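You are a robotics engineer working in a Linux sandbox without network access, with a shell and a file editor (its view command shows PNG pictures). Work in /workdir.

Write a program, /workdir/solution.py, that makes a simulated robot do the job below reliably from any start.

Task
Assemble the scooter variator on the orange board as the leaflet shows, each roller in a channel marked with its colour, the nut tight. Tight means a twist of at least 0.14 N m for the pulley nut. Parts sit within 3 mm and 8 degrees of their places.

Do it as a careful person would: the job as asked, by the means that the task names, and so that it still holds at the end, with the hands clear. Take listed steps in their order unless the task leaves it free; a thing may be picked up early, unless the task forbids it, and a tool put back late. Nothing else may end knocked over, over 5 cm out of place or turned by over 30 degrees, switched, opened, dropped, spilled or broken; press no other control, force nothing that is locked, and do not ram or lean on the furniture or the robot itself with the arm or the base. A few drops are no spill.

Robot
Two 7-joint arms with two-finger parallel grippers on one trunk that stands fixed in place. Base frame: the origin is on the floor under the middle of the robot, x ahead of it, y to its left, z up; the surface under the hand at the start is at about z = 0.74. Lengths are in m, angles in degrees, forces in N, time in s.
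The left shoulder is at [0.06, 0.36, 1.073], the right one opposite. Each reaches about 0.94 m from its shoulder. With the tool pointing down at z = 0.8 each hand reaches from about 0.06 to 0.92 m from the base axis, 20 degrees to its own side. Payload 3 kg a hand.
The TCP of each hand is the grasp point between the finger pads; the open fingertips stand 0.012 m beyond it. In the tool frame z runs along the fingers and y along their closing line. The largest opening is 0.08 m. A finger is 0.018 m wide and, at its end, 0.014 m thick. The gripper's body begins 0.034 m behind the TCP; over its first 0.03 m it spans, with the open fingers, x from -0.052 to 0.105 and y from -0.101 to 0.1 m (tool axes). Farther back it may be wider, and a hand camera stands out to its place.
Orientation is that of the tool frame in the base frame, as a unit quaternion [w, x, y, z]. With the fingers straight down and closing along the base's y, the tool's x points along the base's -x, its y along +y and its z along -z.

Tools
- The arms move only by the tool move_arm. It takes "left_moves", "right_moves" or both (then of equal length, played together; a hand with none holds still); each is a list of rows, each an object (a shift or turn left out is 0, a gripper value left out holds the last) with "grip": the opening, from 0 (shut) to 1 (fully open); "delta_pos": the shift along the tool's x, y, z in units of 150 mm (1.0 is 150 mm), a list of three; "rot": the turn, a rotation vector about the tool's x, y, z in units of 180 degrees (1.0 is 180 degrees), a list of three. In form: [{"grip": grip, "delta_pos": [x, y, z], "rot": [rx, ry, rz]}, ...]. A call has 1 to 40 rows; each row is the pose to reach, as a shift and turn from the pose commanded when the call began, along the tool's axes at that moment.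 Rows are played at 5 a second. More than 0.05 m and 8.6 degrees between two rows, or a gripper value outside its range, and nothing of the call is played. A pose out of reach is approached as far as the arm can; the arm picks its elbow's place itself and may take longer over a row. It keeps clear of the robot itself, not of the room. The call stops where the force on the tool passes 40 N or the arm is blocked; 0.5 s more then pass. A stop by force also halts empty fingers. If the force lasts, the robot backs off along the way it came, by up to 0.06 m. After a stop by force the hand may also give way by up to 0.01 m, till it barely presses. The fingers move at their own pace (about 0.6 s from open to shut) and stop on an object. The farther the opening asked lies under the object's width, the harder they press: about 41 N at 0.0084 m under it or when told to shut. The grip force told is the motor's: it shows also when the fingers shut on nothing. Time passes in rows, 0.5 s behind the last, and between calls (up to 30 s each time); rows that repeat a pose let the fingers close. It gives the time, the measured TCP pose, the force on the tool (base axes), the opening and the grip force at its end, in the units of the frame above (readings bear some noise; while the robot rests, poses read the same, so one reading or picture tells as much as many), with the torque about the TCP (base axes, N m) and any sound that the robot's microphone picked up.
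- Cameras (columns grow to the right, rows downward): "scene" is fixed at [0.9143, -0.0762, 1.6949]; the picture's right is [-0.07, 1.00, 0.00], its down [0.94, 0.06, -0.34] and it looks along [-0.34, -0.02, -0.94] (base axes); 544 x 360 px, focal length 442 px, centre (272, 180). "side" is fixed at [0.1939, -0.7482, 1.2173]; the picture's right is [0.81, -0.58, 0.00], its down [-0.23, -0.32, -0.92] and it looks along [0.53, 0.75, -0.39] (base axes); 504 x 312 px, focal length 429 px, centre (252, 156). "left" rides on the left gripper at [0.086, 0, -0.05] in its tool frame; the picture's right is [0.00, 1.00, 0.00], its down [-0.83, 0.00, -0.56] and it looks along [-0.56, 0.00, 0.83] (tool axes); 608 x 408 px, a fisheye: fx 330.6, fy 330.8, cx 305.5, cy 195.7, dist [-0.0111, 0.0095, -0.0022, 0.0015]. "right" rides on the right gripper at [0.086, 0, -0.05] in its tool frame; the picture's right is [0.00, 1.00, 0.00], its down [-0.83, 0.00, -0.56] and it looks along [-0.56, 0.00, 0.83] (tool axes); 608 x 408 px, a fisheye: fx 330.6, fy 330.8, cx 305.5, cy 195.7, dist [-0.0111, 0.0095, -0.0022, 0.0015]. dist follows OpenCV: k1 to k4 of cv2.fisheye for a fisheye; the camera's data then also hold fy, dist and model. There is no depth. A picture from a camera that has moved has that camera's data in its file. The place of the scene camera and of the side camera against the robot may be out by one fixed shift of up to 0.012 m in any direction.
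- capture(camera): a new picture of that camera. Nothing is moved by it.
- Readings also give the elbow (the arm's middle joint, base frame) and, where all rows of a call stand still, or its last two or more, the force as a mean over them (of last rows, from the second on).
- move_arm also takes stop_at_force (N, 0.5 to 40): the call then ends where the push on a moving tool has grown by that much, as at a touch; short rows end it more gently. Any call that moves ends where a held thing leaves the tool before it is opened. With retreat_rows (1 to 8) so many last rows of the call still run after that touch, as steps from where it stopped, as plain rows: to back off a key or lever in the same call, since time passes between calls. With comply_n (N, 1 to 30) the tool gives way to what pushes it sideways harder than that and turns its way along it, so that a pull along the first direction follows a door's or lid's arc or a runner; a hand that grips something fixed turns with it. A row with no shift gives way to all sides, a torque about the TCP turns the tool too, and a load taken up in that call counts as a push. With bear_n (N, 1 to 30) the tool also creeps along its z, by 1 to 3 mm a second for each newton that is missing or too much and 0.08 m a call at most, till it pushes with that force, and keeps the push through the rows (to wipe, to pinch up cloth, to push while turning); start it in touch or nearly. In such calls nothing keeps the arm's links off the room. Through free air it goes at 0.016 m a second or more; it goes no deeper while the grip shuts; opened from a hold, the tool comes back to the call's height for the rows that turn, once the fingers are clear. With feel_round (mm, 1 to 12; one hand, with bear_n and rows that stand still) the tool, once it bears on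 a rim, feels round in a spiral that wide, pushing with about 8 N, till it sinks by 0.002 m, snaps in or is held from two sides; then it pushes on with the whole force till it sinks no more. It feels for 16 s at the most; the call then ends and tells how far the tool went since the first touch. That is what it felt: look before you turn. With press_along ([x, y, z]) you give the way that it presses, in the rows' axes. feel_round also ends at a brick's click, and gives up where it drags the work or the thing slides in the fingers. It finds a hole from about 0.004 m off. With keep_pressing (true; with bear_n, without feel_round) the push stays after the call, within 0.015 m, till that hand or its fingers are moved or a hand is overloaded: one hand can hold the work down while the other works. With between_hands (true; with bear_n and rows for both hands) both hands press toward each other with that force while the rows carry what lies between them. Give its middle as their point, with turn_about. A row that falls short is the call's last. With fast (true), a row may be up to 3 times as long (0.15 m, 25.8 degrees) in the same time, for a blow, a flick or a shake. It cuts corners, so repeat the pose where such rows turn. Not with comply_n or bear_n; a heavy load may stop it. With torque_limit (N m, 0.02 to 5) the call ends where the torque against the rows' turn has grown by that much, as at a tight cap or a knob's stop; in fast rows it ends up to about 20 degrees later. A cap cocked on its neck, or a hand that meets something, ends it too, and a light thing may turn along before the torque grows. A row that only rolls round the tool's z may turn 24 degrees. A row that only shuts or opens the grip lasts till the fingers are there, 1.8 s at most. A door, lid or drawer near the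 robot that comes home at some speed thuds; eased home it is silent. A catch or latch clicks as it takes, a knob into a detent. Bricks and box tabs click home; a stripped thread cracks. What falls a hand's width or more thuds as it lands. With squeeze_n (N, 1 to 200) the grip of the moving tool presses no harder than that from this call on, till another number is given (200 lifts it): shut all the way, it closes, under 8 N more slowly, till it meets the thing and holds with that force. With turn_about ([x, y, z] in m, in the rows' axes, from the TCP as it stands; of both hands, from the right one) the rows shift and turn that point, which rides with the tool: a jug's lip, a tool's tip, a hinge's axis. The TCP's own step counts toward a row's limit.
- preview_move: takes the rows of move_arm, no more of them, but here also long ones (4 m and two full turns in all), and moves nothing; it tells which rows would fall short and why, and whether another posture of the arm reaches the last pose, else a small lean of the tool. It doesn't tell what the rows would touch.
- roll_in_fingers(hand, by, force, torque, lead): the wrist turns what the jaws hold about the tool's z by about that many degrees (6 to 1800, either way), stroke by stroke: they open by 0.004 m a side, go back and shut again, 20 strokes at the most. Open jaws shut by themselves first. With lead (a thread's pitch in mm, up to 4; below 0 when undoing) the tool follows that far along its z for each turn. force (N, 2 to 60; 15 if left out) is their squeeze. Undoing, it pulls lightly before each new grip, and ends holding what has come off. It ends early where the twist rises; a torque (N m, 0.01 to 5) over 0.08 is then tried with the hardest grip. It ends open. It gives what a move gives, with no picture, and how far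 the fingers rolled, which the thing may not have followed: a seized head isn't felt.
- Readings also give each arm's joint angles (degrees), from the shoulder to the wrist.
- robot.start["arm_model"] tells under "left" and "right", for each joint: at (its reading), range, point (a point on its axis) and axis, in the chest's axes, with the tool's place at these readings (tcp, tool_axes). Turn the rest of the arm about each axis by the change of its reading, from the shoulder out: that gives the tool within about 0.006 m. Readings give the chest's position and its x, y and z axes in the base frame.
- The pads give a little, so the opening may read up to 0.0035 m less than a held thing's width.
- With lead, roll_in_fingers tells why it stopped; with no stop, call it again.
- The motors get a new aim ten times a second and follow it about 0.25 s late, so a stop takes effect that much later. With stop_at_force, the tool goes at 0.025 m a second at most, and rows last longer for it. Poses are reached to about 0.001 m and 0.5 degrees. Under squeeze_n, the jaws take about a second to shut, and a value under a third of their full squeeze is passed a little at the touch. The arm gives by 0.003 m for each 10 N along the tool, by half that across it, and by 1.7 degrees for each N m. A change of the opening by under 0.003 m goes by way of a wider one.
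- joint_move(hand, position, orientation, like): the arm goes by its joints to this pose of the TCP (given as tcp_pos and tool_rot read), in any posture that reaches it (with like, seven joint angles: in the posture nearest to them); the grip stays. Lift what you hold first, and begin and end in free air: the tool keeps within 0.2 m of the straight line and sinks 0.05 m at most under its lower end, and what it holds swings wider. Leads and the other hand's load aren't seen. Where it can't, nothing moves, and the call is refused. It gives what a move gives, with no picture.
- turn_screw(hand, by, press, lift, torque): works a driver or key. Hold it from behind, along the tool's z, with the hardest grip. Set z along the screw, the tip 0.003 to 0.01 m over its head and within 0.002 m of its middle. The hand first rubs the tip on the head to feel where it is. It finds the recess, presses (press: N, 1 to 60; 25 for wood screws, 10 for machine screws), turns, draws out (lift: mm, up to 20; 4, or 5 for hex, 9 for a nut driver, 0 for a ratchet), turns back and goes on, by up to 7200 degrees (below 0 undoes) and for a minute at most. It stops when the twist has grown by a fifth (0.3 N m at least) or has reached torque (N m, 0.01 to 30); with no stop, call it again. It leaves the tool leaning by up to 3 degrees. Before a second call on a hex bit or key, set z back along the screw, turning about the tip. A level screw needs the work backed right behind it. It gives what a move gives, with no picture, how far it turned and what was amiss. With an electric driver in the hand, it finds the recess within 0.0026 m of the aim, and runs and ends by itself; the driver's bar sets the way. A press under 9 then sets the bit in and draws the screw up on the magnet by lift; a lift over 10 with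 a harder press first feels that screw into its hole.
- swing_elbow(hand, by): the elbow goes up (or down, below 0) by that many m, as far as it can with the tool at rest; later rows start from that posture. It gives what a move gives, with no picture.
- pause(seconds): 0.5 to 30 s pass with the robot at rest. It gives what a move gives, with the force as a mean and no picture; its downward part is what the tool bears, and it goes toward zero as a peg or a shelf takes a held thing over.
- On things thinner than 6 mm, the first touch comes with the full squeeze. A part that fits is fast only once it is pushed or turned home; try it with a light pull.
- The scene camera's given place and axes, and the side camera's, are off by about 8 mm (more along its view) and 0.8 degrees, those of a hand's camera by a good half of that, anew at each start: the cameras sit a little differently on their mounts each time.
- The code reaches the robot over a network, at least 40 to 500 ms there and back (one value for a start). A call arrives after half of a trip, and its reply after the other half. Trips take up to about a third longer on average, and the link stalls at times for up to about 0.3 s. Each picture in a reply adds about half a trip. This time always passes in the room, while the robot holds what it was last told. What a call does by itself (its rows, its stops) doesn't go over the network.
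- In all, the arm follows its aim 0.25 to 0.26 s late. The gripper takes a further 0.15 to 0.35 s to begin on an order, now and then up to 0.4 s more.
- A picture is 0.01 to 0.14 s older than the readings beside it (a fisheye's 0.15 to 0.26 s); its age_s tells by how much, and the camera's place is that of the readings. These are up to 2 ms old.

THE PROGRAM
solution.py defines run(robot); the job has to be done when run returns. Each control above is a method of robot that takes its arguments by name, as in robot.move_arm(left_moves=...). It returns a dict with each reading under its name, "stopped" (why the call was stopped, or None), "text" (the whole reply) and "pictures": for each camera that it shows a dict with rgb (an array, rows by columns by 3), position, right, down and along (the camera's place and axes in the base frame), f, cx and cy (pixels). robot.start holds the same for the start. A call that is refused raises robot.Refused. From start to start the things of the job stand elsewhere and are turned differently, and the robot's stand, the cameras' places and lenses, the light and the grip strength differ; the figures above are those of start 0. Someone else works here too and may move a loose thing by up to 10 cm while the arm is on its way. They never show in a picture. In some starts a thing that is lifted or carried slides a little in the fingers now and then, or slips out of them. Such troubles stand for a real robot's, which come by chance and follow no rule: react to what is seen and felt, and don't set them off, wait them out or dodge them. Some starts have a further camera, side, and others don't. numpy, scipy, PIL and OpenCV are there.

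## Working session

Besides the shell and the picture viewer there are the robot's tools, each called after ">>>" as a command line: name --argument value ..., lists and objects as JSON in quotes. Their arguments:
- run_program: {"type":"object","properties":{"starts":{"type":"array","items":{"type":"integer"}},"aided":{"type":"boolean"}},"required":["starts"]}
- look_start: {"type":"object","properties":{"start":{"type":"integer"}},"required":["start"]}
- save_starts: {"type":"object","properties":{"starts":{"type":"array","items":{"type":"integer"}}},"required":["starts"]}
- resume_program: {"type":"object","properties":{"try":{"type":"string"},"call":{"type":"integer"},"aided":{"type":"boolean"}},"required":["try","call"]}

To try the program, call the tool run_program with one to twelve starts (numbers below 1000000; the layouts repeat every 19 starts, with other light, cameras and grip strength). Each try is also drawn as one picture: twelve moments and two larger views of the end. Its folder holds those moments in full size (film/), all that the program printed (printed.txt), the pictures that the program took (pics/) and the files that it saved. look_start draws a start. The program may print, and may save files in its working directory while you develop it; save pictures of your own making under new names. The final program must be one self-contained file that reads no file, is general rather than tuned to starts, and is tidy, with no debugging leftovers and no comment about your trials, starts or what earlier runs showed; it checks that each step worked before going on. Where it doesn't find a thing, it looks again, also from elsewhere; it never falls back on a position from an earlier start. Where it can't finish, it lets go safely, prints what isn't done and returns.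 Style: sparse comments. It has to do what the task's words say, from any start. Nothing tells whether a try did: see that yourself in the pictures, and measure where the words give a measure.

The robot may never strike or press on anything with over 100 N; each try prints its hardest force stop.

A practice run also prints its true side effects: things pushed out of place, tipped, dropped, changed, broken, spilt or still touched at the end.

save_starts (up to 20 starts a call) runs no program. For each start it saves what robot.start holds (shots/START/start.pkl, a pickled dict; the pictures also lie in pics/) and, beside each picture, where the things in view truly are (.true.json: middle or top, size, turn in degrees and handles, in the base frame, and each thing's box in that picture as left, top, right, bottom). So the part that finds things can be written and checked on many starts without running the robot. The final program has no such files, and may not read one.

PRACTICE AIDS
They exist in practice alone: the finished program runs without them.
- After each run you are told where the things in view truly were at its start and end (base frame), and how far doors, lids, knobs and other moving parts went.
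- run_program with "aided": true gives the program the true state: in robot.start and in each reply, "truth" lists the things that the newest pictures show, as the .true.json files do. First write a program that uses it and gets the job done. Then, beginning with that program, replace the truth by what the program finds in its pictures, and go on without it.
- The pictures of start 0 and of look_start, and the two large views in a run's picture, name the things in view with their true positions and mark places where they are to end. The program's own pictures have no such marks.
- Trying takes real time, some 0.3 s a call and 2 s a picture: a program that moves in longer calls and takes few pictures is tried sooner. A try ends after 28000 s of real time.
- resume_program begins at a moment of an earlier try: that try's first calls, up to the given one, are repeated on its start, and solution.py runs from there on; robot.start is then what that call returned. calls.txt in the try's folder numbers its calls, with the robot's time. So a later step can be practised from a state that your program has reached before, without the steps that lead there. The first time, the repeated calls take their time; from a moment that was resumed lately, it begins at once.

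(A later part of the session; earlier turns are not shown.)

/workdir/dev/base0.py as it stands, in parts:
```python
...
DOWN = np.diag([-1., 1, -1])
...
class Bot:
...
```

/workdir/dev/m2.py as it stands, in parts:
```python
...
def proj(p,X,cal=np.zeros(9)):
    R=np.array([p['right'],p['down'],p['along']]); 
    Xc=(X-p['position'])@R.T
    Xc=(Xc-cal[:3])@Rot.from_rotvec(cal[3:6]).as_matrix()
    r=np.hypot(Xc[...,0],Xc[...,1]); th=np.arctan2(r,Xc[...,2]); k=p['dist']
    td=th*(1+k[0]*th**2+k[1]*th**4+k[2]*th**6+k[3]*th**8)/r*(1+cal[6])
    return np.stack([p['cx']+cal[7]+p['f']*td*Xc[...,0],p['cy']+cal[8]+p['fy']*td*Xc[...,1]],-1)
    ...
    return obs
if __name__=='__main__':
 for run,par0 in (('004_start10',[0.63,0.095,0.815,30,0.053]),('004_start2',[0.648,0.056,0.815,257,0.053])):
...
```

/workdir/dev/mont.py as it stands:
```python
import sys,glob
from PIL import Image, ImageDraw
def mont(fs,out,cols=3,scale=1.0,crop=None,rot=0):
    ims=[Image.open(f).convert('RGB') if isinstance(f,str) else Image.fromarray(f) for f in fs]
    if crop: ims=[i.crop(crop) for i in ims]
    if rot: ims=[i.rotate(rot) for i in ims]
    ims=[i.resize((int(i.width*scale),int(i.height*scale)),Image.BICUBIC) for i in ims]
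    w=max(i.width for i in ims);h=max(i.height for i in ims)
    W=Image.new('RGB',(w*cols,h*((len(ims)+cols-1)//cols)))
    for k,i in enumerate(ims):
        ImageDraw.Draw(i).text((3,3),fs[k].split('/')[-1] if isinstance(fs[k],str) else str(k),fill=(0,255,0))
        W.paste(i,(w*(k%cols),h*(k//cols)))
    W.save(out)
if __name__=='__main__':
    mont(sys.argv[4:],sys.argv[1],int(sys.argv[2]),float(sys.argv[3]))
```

>>> run_program --starts '[2]' --aided true

```text
start 2: the program ran to its end; ended at 117 s after 87 calls; force stops 1, the hardest at 44 N; side effects: none; picture: runs/005_start2/film.png
truly, at the start (base frame, m): variator pulley middle [0.648, 0.056, 0.804], turned 137.0 degrees; yellow roller middle [0.56, 0.29, 0.763], turned -180.0 degrees; blue roller middle [0.63, 0.29, 0.763], turned -180.0 degrees; yellow roller middle [0.56, 0.232, 0.763], turned -180.0 degrees; blue roller middle [0.63, 0.232, 0.763], turned -180.0 degrees; yellow roller middle [0.56, 0.174, 0.763], turned -180.0 degrees; blue roller middle [0.63, 0.174, 0.763], turned -180.0 degrees; slide guide middle [0.532, 0.134, 0.759], turned 9.0 degrees; slide guide middle [0.538, 0.353, 0.747], turned 89.0 degrees; slide guide middle [0.673, 0.174, 0.759], turned -56.0 degrees; drive sleeve middle [0.453, 0.178, 0.762], turned 116.0 degrees; ramp plate middle [0.675, -0.13, 0.767], turned -90.0 degrees; thick washer middle [0.545, -0.145, 0.762], turned -90.0 degrees; pulley nut middle [0.592, -0.127, 0.757], turned -88.0 degrees; orange job board middle [0.63, 0.045, 0.753], turned -90.0 degrees; orange t-shirt middle [0.758, 0.448, 0.784]
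truly, at the end (base frame, m): variator pulley middle [0.664, 0.052, 0.804], turned 134.0 degrees; yellow roller middle [0.612, 0.241, 0.763], turned 52.0 degrees; blue roller middle [0.661, 0.286, 0.764], turned 177.0 degrees; yellow roller middle [0.587, 0.232, 0.763], turned 177.0 degrees; blue roller middle [0.657, 0.228, 0.763], turned 177.0 degrees; yellow roller middle [0.584, 0.174, 0.763], turned 177.0 degrees; blue roller middle [0.654, 0.17, 0.763], turned 177.0 degrees; slide guide middle [0.553, 0.135, 0.759], turned 6.0 degrees; slide guide middle [0.538, 0.353, 0.747], turned 89.0 degrees; slide guide middle [0.695, 0.168, 0.759], turned -59.0 degrees; drive sleeve middle [0.453, 0.178, 0.762], turned 116.0 degrees; ramp plate middle [0.682, -0.136, 0.767], turned -93.0 degrees; thick washer middle [0.551, -0.144, 0.762], turned -93.0 degrees; pulley nut middle [0.599, -0.128, 0.757], turned -91.0 degrees; orange job board middle [0.647, 0.041, 0.753], turned -93.0 degrees; variator leaflet middle [0.912, 0.012, 0.873], turned -91.0 degrees
down None [0.65, 0.0577, 0.8455] [-0.6, -0.3, 0.0] [0.01, 0.0, -0.01] 0.0317 0.1 [([0.664, 0.052, 0.804], 134.0, 0)]
grip None [0.6474, 0.0565, 0.8443] [-0.2, 0.4, -0.3] [-0.02, 0.03, -0.01] 0.0 23.8 [([0.664, 0.052, 0.804], 134.0, 0)]
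lift None [0.6487, 0.0551, 0.8597] [-0.2, 0.4, 0.2] [-0.01, -0.01, 0.02] 0.0 23.9 [([0.664, 0.052, 0.804], 134.0, 0)]
moved None [0.5994, 0.0003, 0.8605] [0.3, 0.3, 0.0] [0.01, -0.02, 0.04] 0.0 24.6 [([0.664, 0.052, 0.804], 134.0, 0)]
set None [0.6003, -0.0007, 0.8439] [-0.4, -0.3, 0.0] [-0.01, 0.01, 0.0] 0.0 24.1 [([0.664, 0.052, 0.804], 134.0, 0)]
open None [0.6003, -0.0009, 0.8454] [-0.6, 0.1, -0.4] [-0.02, -0.03, 0.02] 0.0402 0.0 [([0.664, 0.052, 0.804], 134.0, 0)]
up None [0.5999, -0.0011, 0.9506] [0.1, -0.3, -0.2] [0.02, 0.05, 0.03] 0.0402 0.1 [([0.664, 0.052, 0.804], 134.0, 0)]
```

```bash
cd /workdir; python3 -c "
import sys; sys.path.insert(0,'dev')
from mont import *; import pickle
o=pickle.load(open('runs/005_start2/out.pkl','rb'))
for i,(n,h,r,p) in enumerate(o): print(i,n,r[h+'_tcp_pos'],r[h+'_contact_force'],[t['centre'] for t in r['truth'] if t['name']=='variator pulley'])
I=[e[3]['rgb'] for e in o]
mont(I[2:8],'pics/a.png',3,1.6,(120,50,490,340),180)
mont(I[8:17],'pics/b.png',5,2,(215,105,395,285),180)
"
```

```text
0 pulley [0.686, 0.0662, 0.9001] [-0.1, 0.7, 0.4] [[0.648, 0.056, 0.804]]
1 pulley [0.6383, 0.0586, 0.9104] [0.7, -0.2, 0.1] [[0.648, 0.056, 0.804]]
2 pulley [0.6187, 0.0629, 0.888] [0.0, -0.4, 0.0] [[0.648, 0.056, 0.804]]
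3 pulley [0.5978, 0.0669, 0.8821] [0.1, -0.1, -0.1] [[0.648, 0.056, 0.804]]
4 pulley [0.6119, 0.0921, 0.8836] [-0.3, 1.2, 0.2] [[0.648, 0.056, 0.804]]
5 pulley [0.634, 0.0671, 0.8912] [0.1, 0.6, -0.3] [[0.648, 0.056, 0.804]]
6 pulley [0.6419, 0.0741, 0.8922] [-0.2, -0.1, 0.6] [[0.648, 0.056, 0.804]]
7 pulley [0.6452, 0.0412, 0.8939] [-0.4, -0.5, -0.1] [[0.648, 0.056, 0.804]]
8 sleeve [0.4765, 0.1752, 0.8187] [-0.8, -0.1, -0.4] [[0.648, 0.056, 0.804]]
9 sleeve [0.4622, 0.1556, 0.823] [-0.6, -0.4, -0.3] [[0.648, 0.056, 0.804]]
10 sleeve [0.4946, 0.1783, 0.8137] [-0.3, -1.2, 0.2] [[0.648, 0.056, 0.804]]
11 guide [0.5655, 0.3494, 0.7864] [0.1, -0.1, -0.8] [[0.648, 0.056, 0.804]]
12 guide [0.5526, 0.3271, 0.7794] [-0.3, -0.1, -1.1] [[0.648, 0.056, 0.804]]
13 guide [0.529, 0.3253, 0.7801] [0.0, 0.1, 0.7] [[0.648, 0.056, 0.804]]
14 guide [0.5755, 0.3509, 0.7746] [-13.9, -1.2, 17.6] [[0.661, 0.053, 0.804]]
15 roller [0.5869, 0.2926, 0.7981] [-0.2, -0.2, 0.0] [[0.664, 0.052, 0.804]]
16 roller [0.5699, 0.2667, 0.8043] [0.1, 0.5, 0.7] [[0.664, 0.052, 0.804]]
17 washer [0.5694, -0.1428, 0.8002] [-0.5, -0.4, -0.6] [[0.664, 0.052, 0.804]]
18 washer [0.5524, -0.1248, 0.8053] [0.3, -0.3, -0.2] [[0.664, 0.052, 0.804]]
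19 nut [0.5975, -0.1063, 0.8018] [0.1, -0.2, -1.0] [[0.664, 0.052, 0.804]]
20 nut [0.6149, -0.1274, 0.8017] [0.0, -0.4, 0.3] [[0.664, 0.052, 0.804]]
21 plate [0.6762, -0.1287, 0.8432] [0.4, 0.3, -0.3] [[0.664, 0.052, 0.804]]
22 plate [0.6758, -0.1284, 0.84] [-0.8, 0.4, 0.4] [[0.664, 0.052, 0.804]]
23 plate [0.7125, -0.1322, 0.8271] [-0.1, 0.5, 0.8] [[0.664, 0.052, 0.804]]
24 plate [0.6305, -0.1292, 0.8364] [-0.1, -0.6, -0.3] [[0.664, 0.052, 0.804]]
```

View /workdir/pics/a.png

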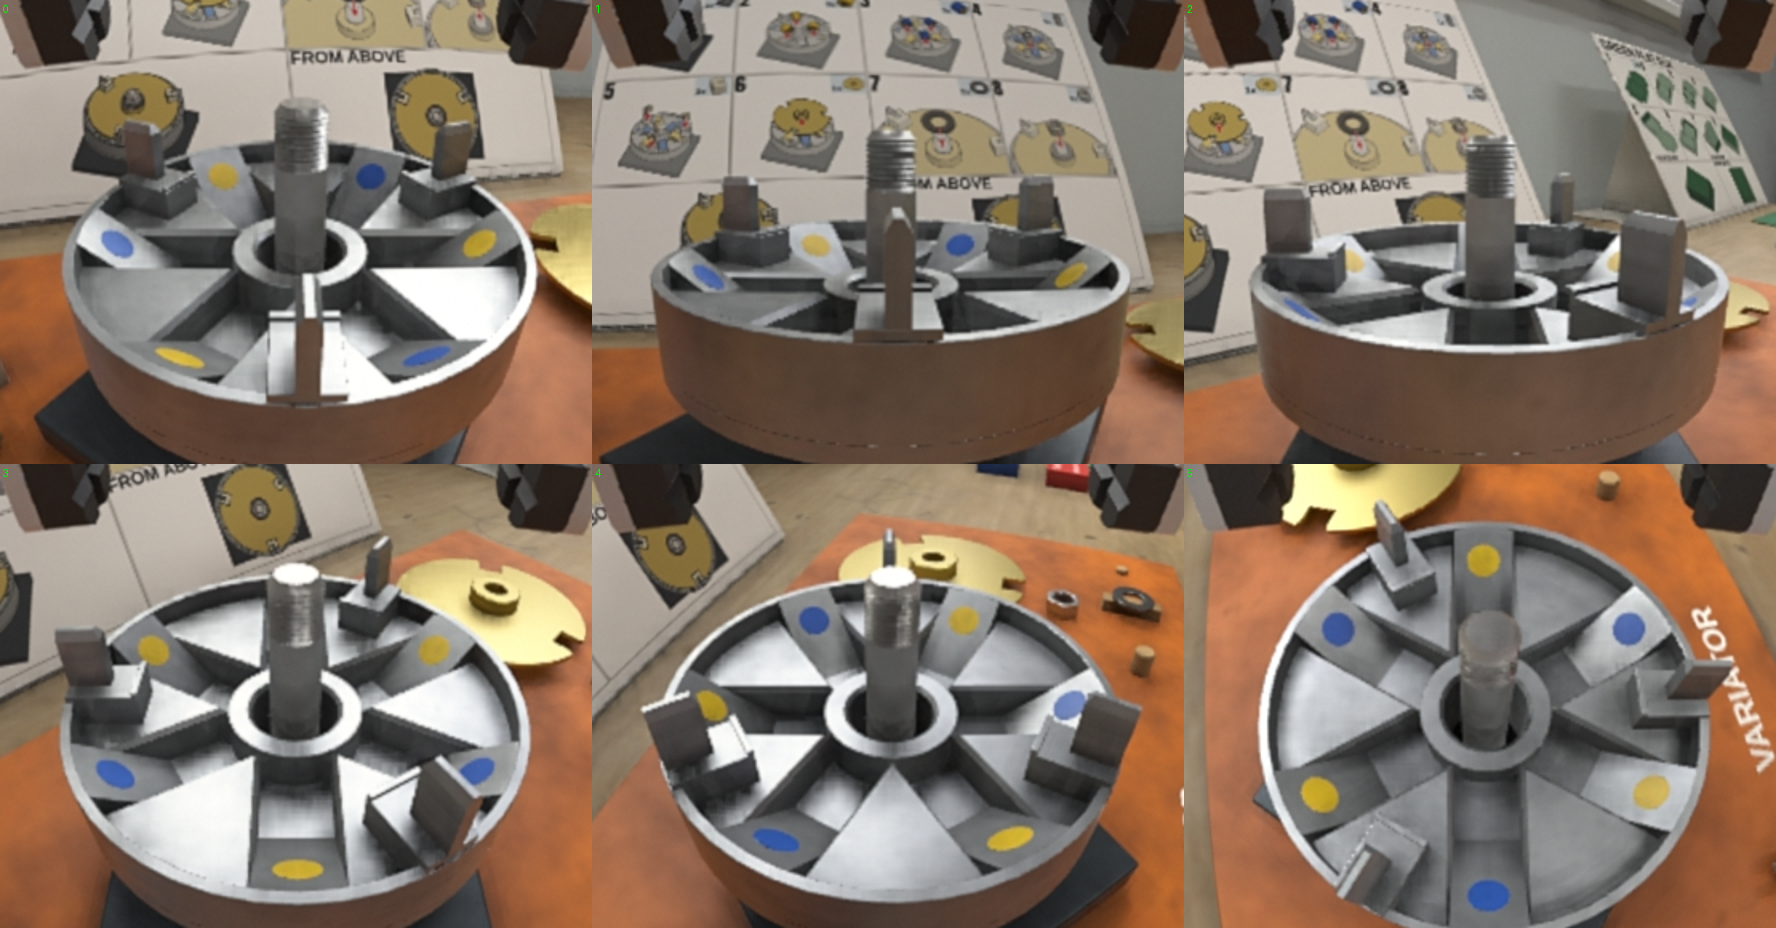

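View /workdir/pics/b.png

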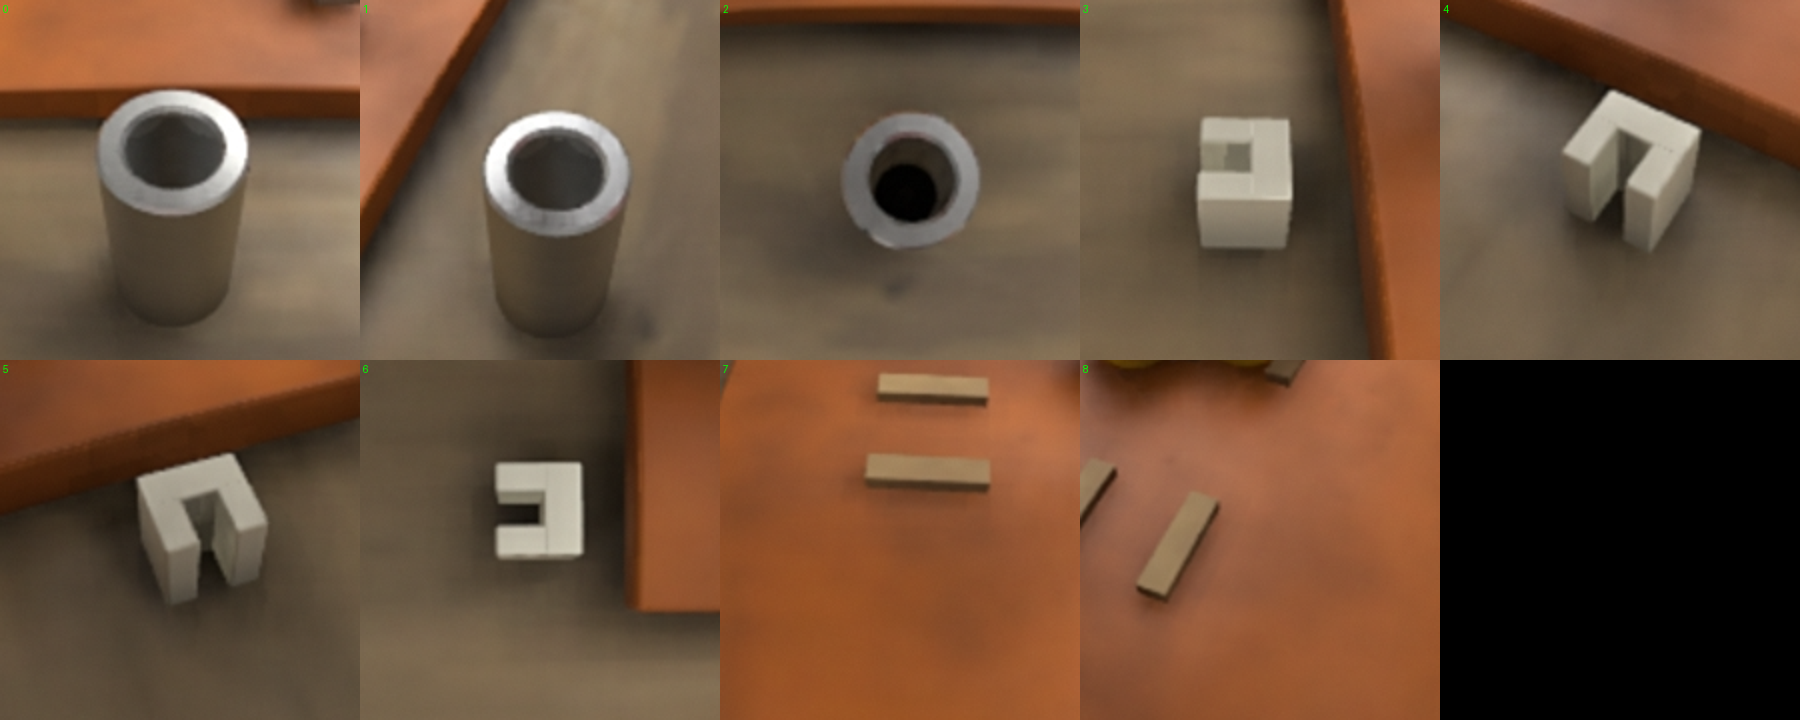

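```bash
cd /workdir; cat > dev/meas.py <<'EOF'
import pickle,numpy as np,cv2,sys
sys.path.insert(0,'dev')
from m2 import proj
from mont import mont
from scipy.spatial.transform import Rotation as Rot
from scipy.optimize import least_squares
np.set_printoptions(precision=2,suppress=True,linewidth=170)
def qR(q): return Rot.from_quat([q[1],q[2],q[3],q[0]]).as_matrix()
M=np.array([[0,1,0],[-0.8269,0,-0.5624],[-0.5624,0,0.8269]])
CAL={(2,'left'):[0.00277,-0.00085,0.00427,-0.00654,-0.00569,-0.00053],(2,'right'):[0.00071,-0.00817,0.00914,0.003,-0.00009,0.00178],
 (10,'left'):[-0.00032,0.00599,0.00498,0.00207,0.00207,-0.0022],(10,'right'):[0.0026,0.00405,-0.01209,0.00475,0.00469,0.00344]}
def mk(st,h,r,p):
    p=dict(p); R=qR(r[h+'_tool_rot']); t=np.array(r[h+'_tcp_pos']); c=np.array(CAL[st,h])
    A=M@R.T; p['position']=t+R@[0.086,0,-0.05]+c[:3]@A
    p['right'],p['down'],p['along']=Rot.from_rotvec(c[3:]).as_matrix().T@A; p['R']=R; p['t']=t
    return p
V=[mk(2,h,r,p) for n,h,r,p in pickle.load(open('runs/005_start2/out.pkl','rb'))]
V10=[mk(10,e[0],e[3],e[4]['pictures'][e[0]]) for e in pickle.load(open('runs/004_start10/out.pkl','rb'))]
def Rz(a): return Rot.from_euler('z',a,degrees=True).as_matrix()
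def circ(r,z,n=72):
    a=np.linspace(0,2*np.pi,n,endpoint=False); return np.c_[r*np.cos(a),r*np.sin(a),np.full(n,z)],np.c_[-np.sin(a),np.cos(a),0*a]
def line(a,b,n=8):
    a=np.array(a,float);b=np.array(b,float); s=np.linspace(.12,.88,n)[:,None]; return a+(b-a)*s,np.tile((b-a)/np.linalg.norm(b-a),(n,1))
def rep(e,angs): return np.vstack([e[0]@Rz(a).T for a in angs]),np.vstack([e[1]@Rz(a).T for a in angs])
def cat(es): return np.vstack([e[0] for e in es]),np.vstack([e[1] for e in es])
def sil(r,z0,z1,c):
    d=np.hypot(c[0],c[1]); a=np.arctan2(c[1],c[0]); b=np.arccos(min(1,r/d))
    return cat([line([r*np.cos(a+s*b),r*np.sin(a+s*b),z0],[r*np.cos(a+s*b),r*np.sin(a+s*b),z1]) for s in(1,-1)])
def world(e,pose): return e[0]/1000@Rz(pose[3]).T+np.array(pose[:3])/1000, e[1]@Rz(pose[3]).T
def local(p,pose): return (p['position']*1000-pose[:3])@Rz(pose[3])
def search(p,P,T,w):
    uv=proj(p,P); t=proj(p,P+T*1e-4)-uv; t/=np.linalg.norm(t,axis=1)[:,None]; n=np.c_[-t[:,1],t[:,0]]
    s=np.arange(-w-1,w+1.01,0.25); im=p['rgb'].astype(np.float32); prof=0
    for k in(-1,0,1):
        q=(uv[:,None]+s[None,:,None]*n[:,None]+k*t[:,None]).astype(np.float32); prof=prof+cv2.remap(im,q[...,0],q[...,1],cv2.INTER_CUBIC)/3
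    g=np.linalg.norm(prof[:,4:]-prof[:,:-4],axis=2); s=s[2:-2]
    pk=(g[:,1:-1]>=g[:,2:])&(g[:,1:-1]>=g[:,:-2]); sc=np.where(pk,np.minimum(g[:,1:-1],40)*np.exp(-.5*(s[1:-1]/w)**2),0); i=sc.argmax(1)+1; r=np.arange(len(i))
    d=s[i]+0.25*0.5*(g[r,i-1]-g[r,i+1])/np.minimum(g[r,i-1]-2*g[r,i]+g[r,i+1],-1e-6)
    return uv+n*d[:,None],n,np.where(sc.max(1)>6,np.minimum(g[r,i]/25,1),0)
def fit(views,fn,x0,ws=(4,3,2,1.5,1.5)):
    x=np.array(x0,float)
    for w in ws:
        ob=[search(p,*fn(x,p),w) for p in views]
        def res(x): return np.concatenate([((proj(p,fn(x,p)[0])-q)*n).sum(1)*k for p,(q,n,k) in zip(views,ob)])
        s=least_squares(res,x,loss='cauchy',f_scale=w/5); x=s.x
    r=res(x); k=np.concatenate([o[2] for o in ob]); return x,round(float(np.mean((np.abs(r)<0.5)&(k>0.3))),2)
def draw(views,fn,x,out,crop,scale,cols):
    ims=[]
    for p in views:
        im=cv2.resize(p['rgb'],None,fx=scale,fy=scale,interpolation=cv2.INTER_CUBIC)
        for u in proj(p,fn(x,p)[0]): cv2.circle(im,tuple(np.round((u+.5)*scale-.5).astype(int).tolist()),1,(255,0,0),-1)
        ims.append(np.ascontiguousarray(im[crop[1]*scale:crop[3]*scale,crop[0]*scale:crop[2]*scale][::-1,::-1]))
    mont(ims,out,cols)
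EOF
cat > dev/m5.py <<'EOF'
from meas import *
pose=[648,56.2,752,257.38+30]; views=V[:8]
A3=(0,120,240); A6=range(30,390,60)
def F(g): return lambda x,p: world(g(x,local(p,pose)),pose)
def pm(f): return cat([f(1),f(-1)])
G={
 'rim ro ri z':(lambda x,c: cat([circ(x[0],x[2]),circ(x[1],x[2])]),[65,62.5,69]),
 'hub ro ri z':(lambda x,c: cat([circ(x[0],x[2],36),circ(x[1],x[2],36)]),[18,12.8,64]),
 'shaft r':(lambda x,c: sil(x[0],66,90,c),[6.5]),
 'thread r':(lambda x,c: sil(x[0],93,102,c),[6.5]),
 'top r z':(lambda x,c: circ(x[0],x[1],24),[5.5,104]),
 'chan hw z':(lambda x,c: rep(pm(lambda s:line([19,s*x[0],x[1]],[48,s*x[0],x[1]])),A6),[9.7,60]),
 'ramp foot r z':(lambda x,c: rep(line([x[0],-8,x[1]],[x[0],8,x[1]]),A6),[35,49]),
 'ped hw z r0':(lambda x,c: rep(cat([pm(lambda s:line([x[2],s*x[0],x[1]],[65,s*x[0],x[1]])),line([x[2],-7,x[1]],[x[2],7,x[1]])]),A3),[7,70,45.5]),
 'rib ht r0 r1':(lambda x,c: rep(cat([pm(lambda s:line([x[1],s*x[0],70],[x[1],s*x[0],84])),pm(lambda s:line([x[2],s*x[0],70],[x[2],s*x[0],84]))]),A3),[1.8,54,65]),
 'rib top z':(lambda x,c: rep(line([55,0,x[0]],[65,0,x[0]]),A3),[88]),
}
R={}
for k,(g,x0) in G.items():
    x,q=fit(views,F(g),x0); print(k,x,q); R[k]=x
draw([views[i] for i in (2,4,5,7)],lambda x,p: world(cat([G[k][0](R[k],local(p,pose)) for k in G]),pose),0,'pics/a.png',(150,70,460,300),3,2)
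EOF
python3 dev/m5.py
```

```text
rim ro ri z [64.77 61.86 70.12] 0.63
hub ro ri z [18.93 13.4  62.13] 0.7
shaft r [6.9] 0.68
thread r [6.84] 0.41
top r z [  5.33 104.17] 0.66
chan hw z [ 9.52 60.55] 0.49
ramp foot r z [36.   50.14] 0.48
ped hw z r0 [ 7.34 72.07 43.51] 0.55
rib ht r0 r1 [ 2.16 50.94 63.82] 0.5
rib top z [89.52] 0.29
```

View /workdir/pics/a.png

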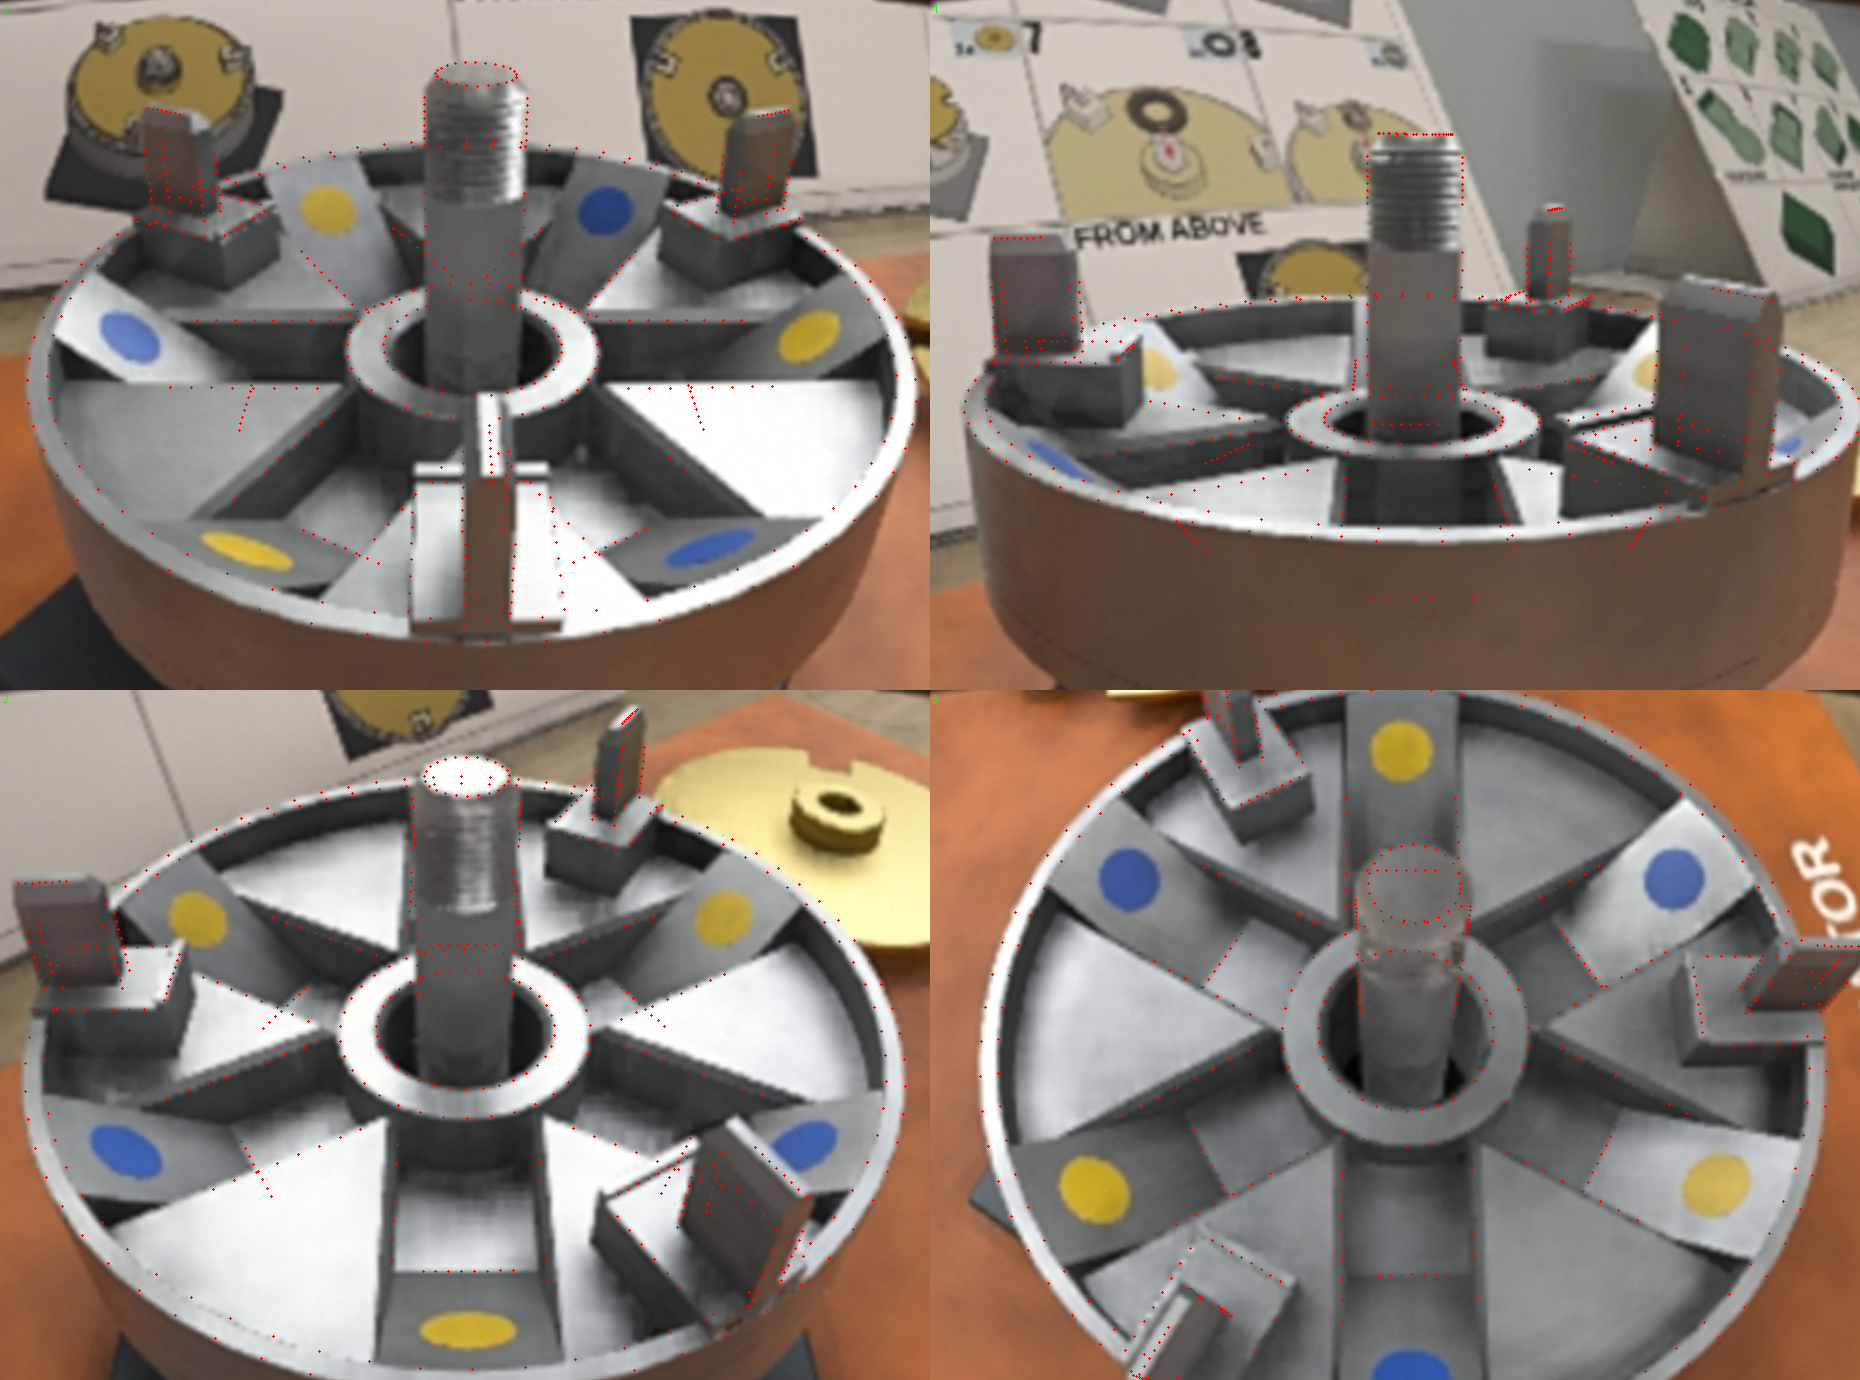

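```bash
cd /workdir; cat > dev/m6.py <<'EOF'
from meas import *
pose=[648,56.2,752,257.38+30]
def rect(p,pose,o,u,v,ur,vr,s=10,lab=''):
    U,W=np.meshgrid(np.arange(ur[0],ur[1],1/s),np.arange(vr[1],vr[0],-1/s))
    X=np.array(o,float)+U[...,None]*np.array(u)+W[...,None]*np.array(v)
    q=proj(p,X/1000@Rz(pose[3]).T+np.array(pose[:3])/1000).astype(np.float32)
    im=cv2.remap(p['rgb'],q[...,0],q[...,1],cv2.INTER_CUBIC)
    for a in range(-200,200,5):
        for b in range(-200,200,5):
            if ur[0]<=a<ur[1] and vr[0]<b<=vr[1]:
                c=(int((a-ur[0])*s),int((vr[1]-b)*s)); cv2.circle(im,c,1,(255,0,0),-1)
                if a%10==0 and b%10==0: cv2.putText(im,f'{a},{b}',(c[0]+2,c[1]-2),0,0.33,(0,255,255))
    return im
if __name__=='__main__':
    ims=[]
    def P(k): return pose[:3]+[pose[3]+120*k]
    for i in (3,4,6):
        print(i,[np.round(local(V[i],P(k))) for k in range(3)])
    ims.append(rect(V[3],P(2),[65,0,0],[0,1,0],[0,0,1],(-22,22),(60,95)))
    ims.append(rect(V[4],P(2),[0,-2,0],[1,0,0],[0,0,1],(28,72),(60,95)))
    ims.append(rect(V[4],P(1),[0,2,0],[1,0,0],[0,0,1],(28,72),(60,95)))
    ims.append(rect(V[4],P(2),[0,-7.3,0],[1,0,0],[0,0,1],(28,72),(55,90)))
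    ims.append(rect(V[0],P(0),[0,0,71],[1,0,0],[0,1,0],(28,72),(-17,18)))
    ims.append(rect(V[2],P(2),[0,0,71],[1,0,0],[0,1,0],(28,72),(-17,18)))
    ims.append(rect(V[5],pose[:3]+[pose[3]+210],[0,0,60.5],[1,0,0],[0,1,0],(14,58),(-17,18)))
    ims.append(rect(V[2],pose[:3]+[pose[3]+150],[0,-10,0],[1,0,0],[0,0,1],(22,66),(42,77)))
    mont(ims,'pics/a.png',4)
    def F(g): return lambda x,p: world(g(x[4:],local(p,x[:4])),x[:4])
    def fitp(name,views,g,pose,d):
        x,q=fit(views,F(g),list(pose)+list(d),(6,4,3,2,1.5,1.5)); print(name,x,q); return x
    fitp('sleeve ro ri',V[8:11],lambda x,c:cat([circ(x[0],0),circ(x[1],0)]),[453,178,784,0],[12,8])
    def U(x): return [(-x[0],-x[1]),(x[0],-x[1]),(x[0],-x[2]),(x[3],-x[2]),(x[3],x[2]),(x[0],x[2]),(x[0],x[1]),(-x[0],x[1])]
    def poly(c): return cat([line((*c[i],0),(*c[(i+1)%len(c)],0)) for i in range(len(c))])
    fitp('guide hx hy slot back',V[11:15],lambda x,c:poly(U(x)),[538,353,755,89],[6.7,7.3,2.6,-1])
    fitp('washer',V[17:19],lambda x,c:cat([circ(x[0],0),circ(x[1],0)]),[551,-144,764,0],[14.5,7.5])
    fitp('nut R ri',V[19:21],lambda x,c:cat([poly([(x[0]*np.cos(a),x[0]*np.sin(a)) for a in np.arange(6)*np.pi/3]),circ(x[1],0,36)]),[599,-128,763,-91],[11,7.2])
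    fitp('boss',V[21:25],lambda x,c:cat([circ(x[0],0),circ(x[1],0)]),[682,-136,774,0],[14.5,7.3])
    fitp('plate R hw r0',V[21:24],lambda x,c:cat([circ(x[0],0),rep(cat([line([x[2],-x[1],0],[58,-x[1],0]),line([x[2],x[1],0],[58,x[1],0]),line([x[2],-x[1],0],[x[2],x[1],0])]),(0,120,240))]),[682,-136,764,-93+30],[59,8.5,44])
    ims=[rect(V[17],[551,-144,764,0],[0,0,0],[1,0,0],[0,1,0],(-20,20),(-20,20)),rect(V[19],[599,-128,763,-91],[0,0,0],[1,0,0],[0,1,0],(-20,20),(-20,20)),
      rect(V[23],[682,-136,774,-63],[0,0,0],[1,0,0],[0,1,0],(-20,20),(-20,20)),rect(V[23],[682,-136,764,-63],[0,0,0],[1,0,0],[0,1,0],(25,65),(-20,20)),
      rect(V[8],[453,178,784,0],[0,0,0],[1,0,0],[0,1,0],(-20,20),(-20,20)),rect(V[13],[538,353,755,89],[0,0,0],[1,0,0],[0,1,0],(-20,20),(-20,20)),
      rect(V[24],[682,-136,760,0],[-14,0,0],[0,1,0],[0,0,1],(-20,20),(-15,25)),rect(V[24],[682,-136,760,0],[-58,0,0],[0,1,0],[0,0,1],(-20,20),(-15,25))]
    mont(ims,'pics/b.png',4)
EOF
python3 dev/m6.py
```

```text
3 [array([ -74., -123.,  103.]), array([-69., 126., 103.]), array([143.,  -3., 103.])]
4 [array([-127.,  -67.,  104.]), array([  6., 143., 104.]), array([121., -76., 104.])]
6 [array([-112.,    3.,  162.]), array([ 59.,  96., 162.]), array([ 54., -99., 162.])]
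sleeve ro ri [452.76 178.38 785.31  42.71  30.02  19.52] 0.05
guide hx hy slot back [538.05 353.18 755.31  89.59   6.61   7.2    2.72  -0.91] 0.72
washer [ 551.91 -147.15  765.09   70.52   41.29   12.84] 0.07
nut R ri [ 599.3  -128.23  762.47  -90.43   10.82    7.03] 0.77
boss [ 681.84 -135.45  773.95  -49.68   20.49    7.24] 0.47
plate R hw r0 [ 681.77 -135.51  764.15  -62.94   58.47    7.78   43.92] 0.77
```

View /workdir/pics/a.png

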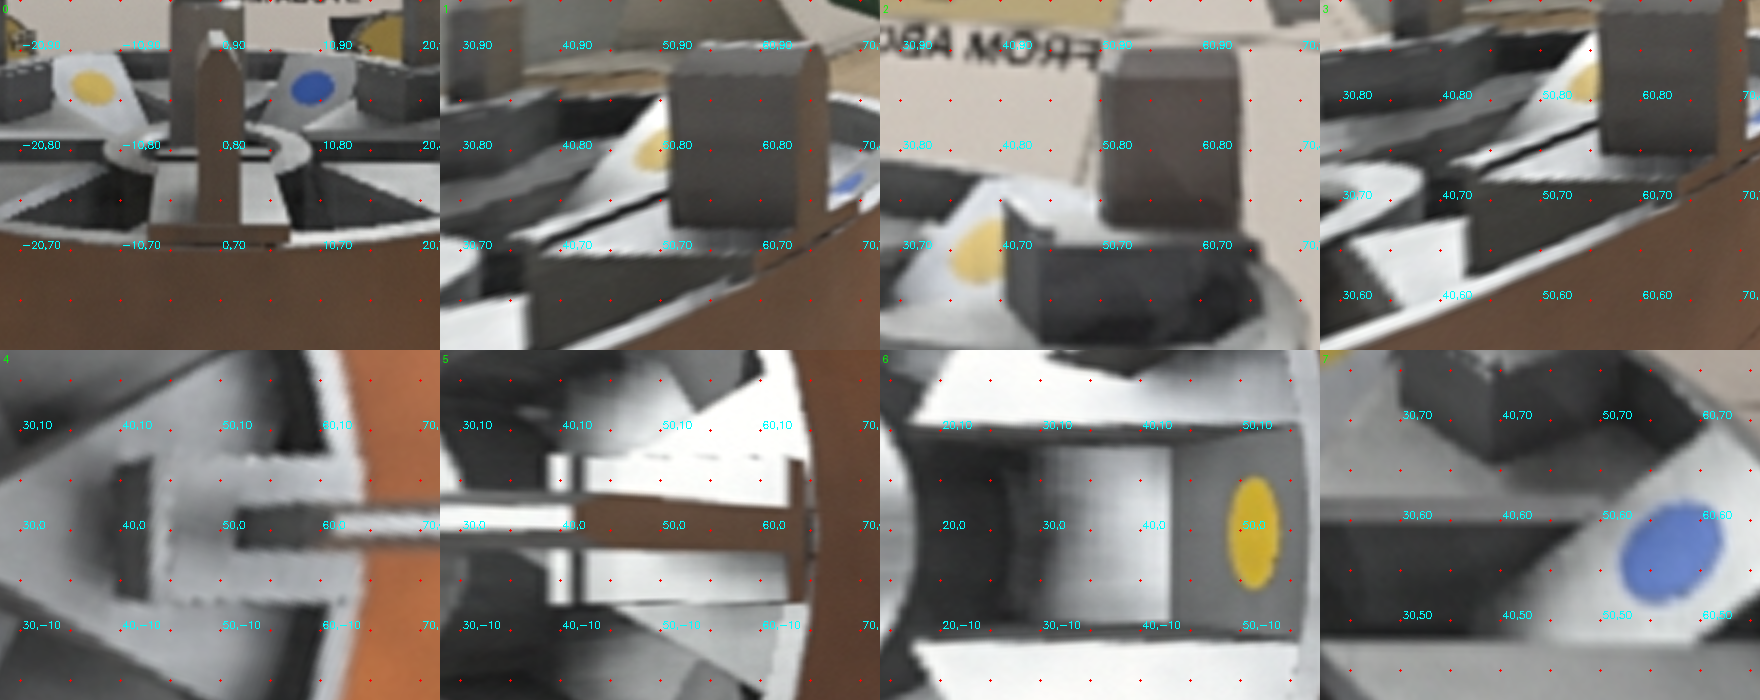

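View /workdir/pics/b.png

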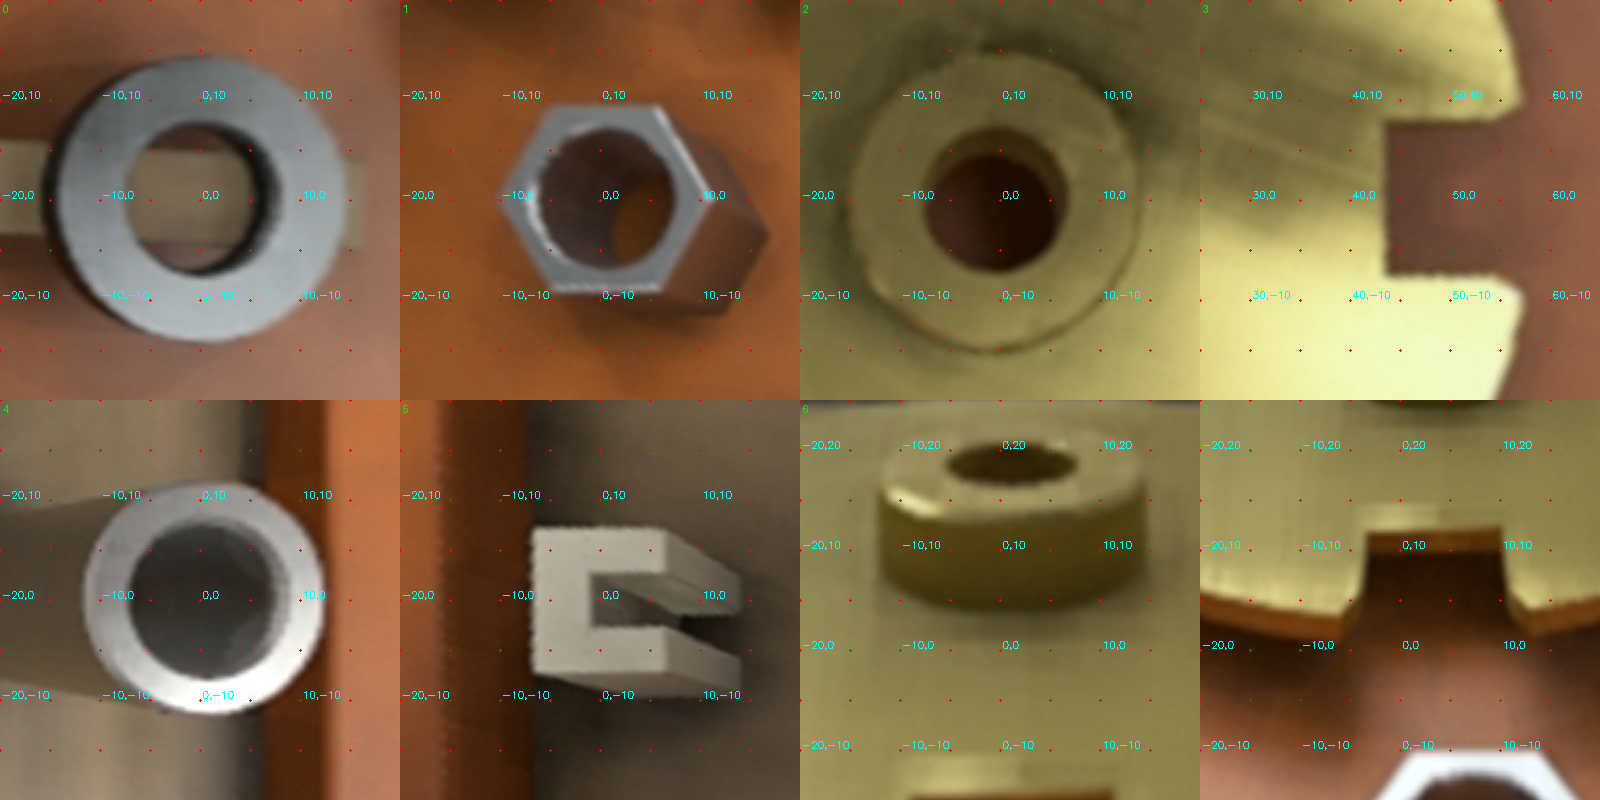

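```bash
cd /workdir
cat dev/base0.py > solution.py; cat >> solution.py <<'EOF'
class B2(Bot):
    def __init__(s,r):
        super().__init__(r); s.cmd={h:Bot.pose(s,h) for h in('left','right')}
    def pose(s,h): return s.cmd[h]
    def go(s,h,p,R=None,**kw):
        if R is None: R=s.cmd[h][1]
        r=super().go(h,p,R,**kw); s.cmd[h]=Bot.pose(s,h) if r['stopped'] else (np.array(p,float),R); return r
def run(robot):
    b = B2(robot); h='right'
    np.set_printoptions(precision=2,suppress=True)
    def show(n,t=False):
        r=b.last; p,R=Bot.pose(b,h); c=b.cmd[h]
        print(n,r['stopped'],r['time'],(p-c[0])*1000,Rot.from_matrix(R@c[1].T).as_rotvec(degrees=True),r[h+'_contact_force'],r[h+'_finger_gap'],r[h+'_grasp_force'],[(t['centre'],t['yaw'],t['tilt']) for t in r['truth'] if t['name']=='variator pulley'] if t else '')
    def P(s): b.last=robot.pause(seconds=s); show('  pause')
    b.go('left',[0.5,0.4,1.05])
    T=[t for t in robot.start['truth'] if t['name']=='variator pulley'][0]; x,y,_=T['centre']
    b.go(h,[x,y,0.95],Rz(60)@DOWN); show('move'); P(.5);P(.5);P(1)
    b.go(h,[x,y,0.90],hold=3); show('down hold3'); P(.5)
    for d in (0.0003,0.0006,0.0009,0.0,-0.001):
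        b.go(h,[x+d,y,0.90],hold=2); show(f'small {d}')
    b.go(h,[x,y,0.90],Rz(20)@DOWN,grip=0.4,hold=3); show('turn');P(.5)
    b.go(h,[x,y,0.845],step=0.01,hold=2); show('down')
    b.go(h,[x,y,0.845],grip=0); show('grip',1); print(b.last['text'][-600:])
    b.go(h,[x,y,0.86],step=0.005,hold=4); show('lift',1)
    b.go(h,[x-0.07,y-0.05,0.86],Rz(70)@DOWN,step=0.01,astep=4,hold=4); show('moved',1)
    b.go(h,[x-0.07,y-0.05,0.84],step=0.005,stop_at_force=5); show('set',1); print(b.last['text'])
    b.go(h,b.cmd[h][0],grip=0.5); show('open',1)
    b.go(h,[x-0.07,y-0.05,0.95]); show('up',1)
    robot.capture(camera=h)
    print(robot.preview_move(right_moves=[{'delta_pos':[0,0,0],'rot':[0,0,0.9]},{'delta_pos':[-3,3,0],'rot':[0,0,0.9]}]))
EOF
```

```text
(no output)
```

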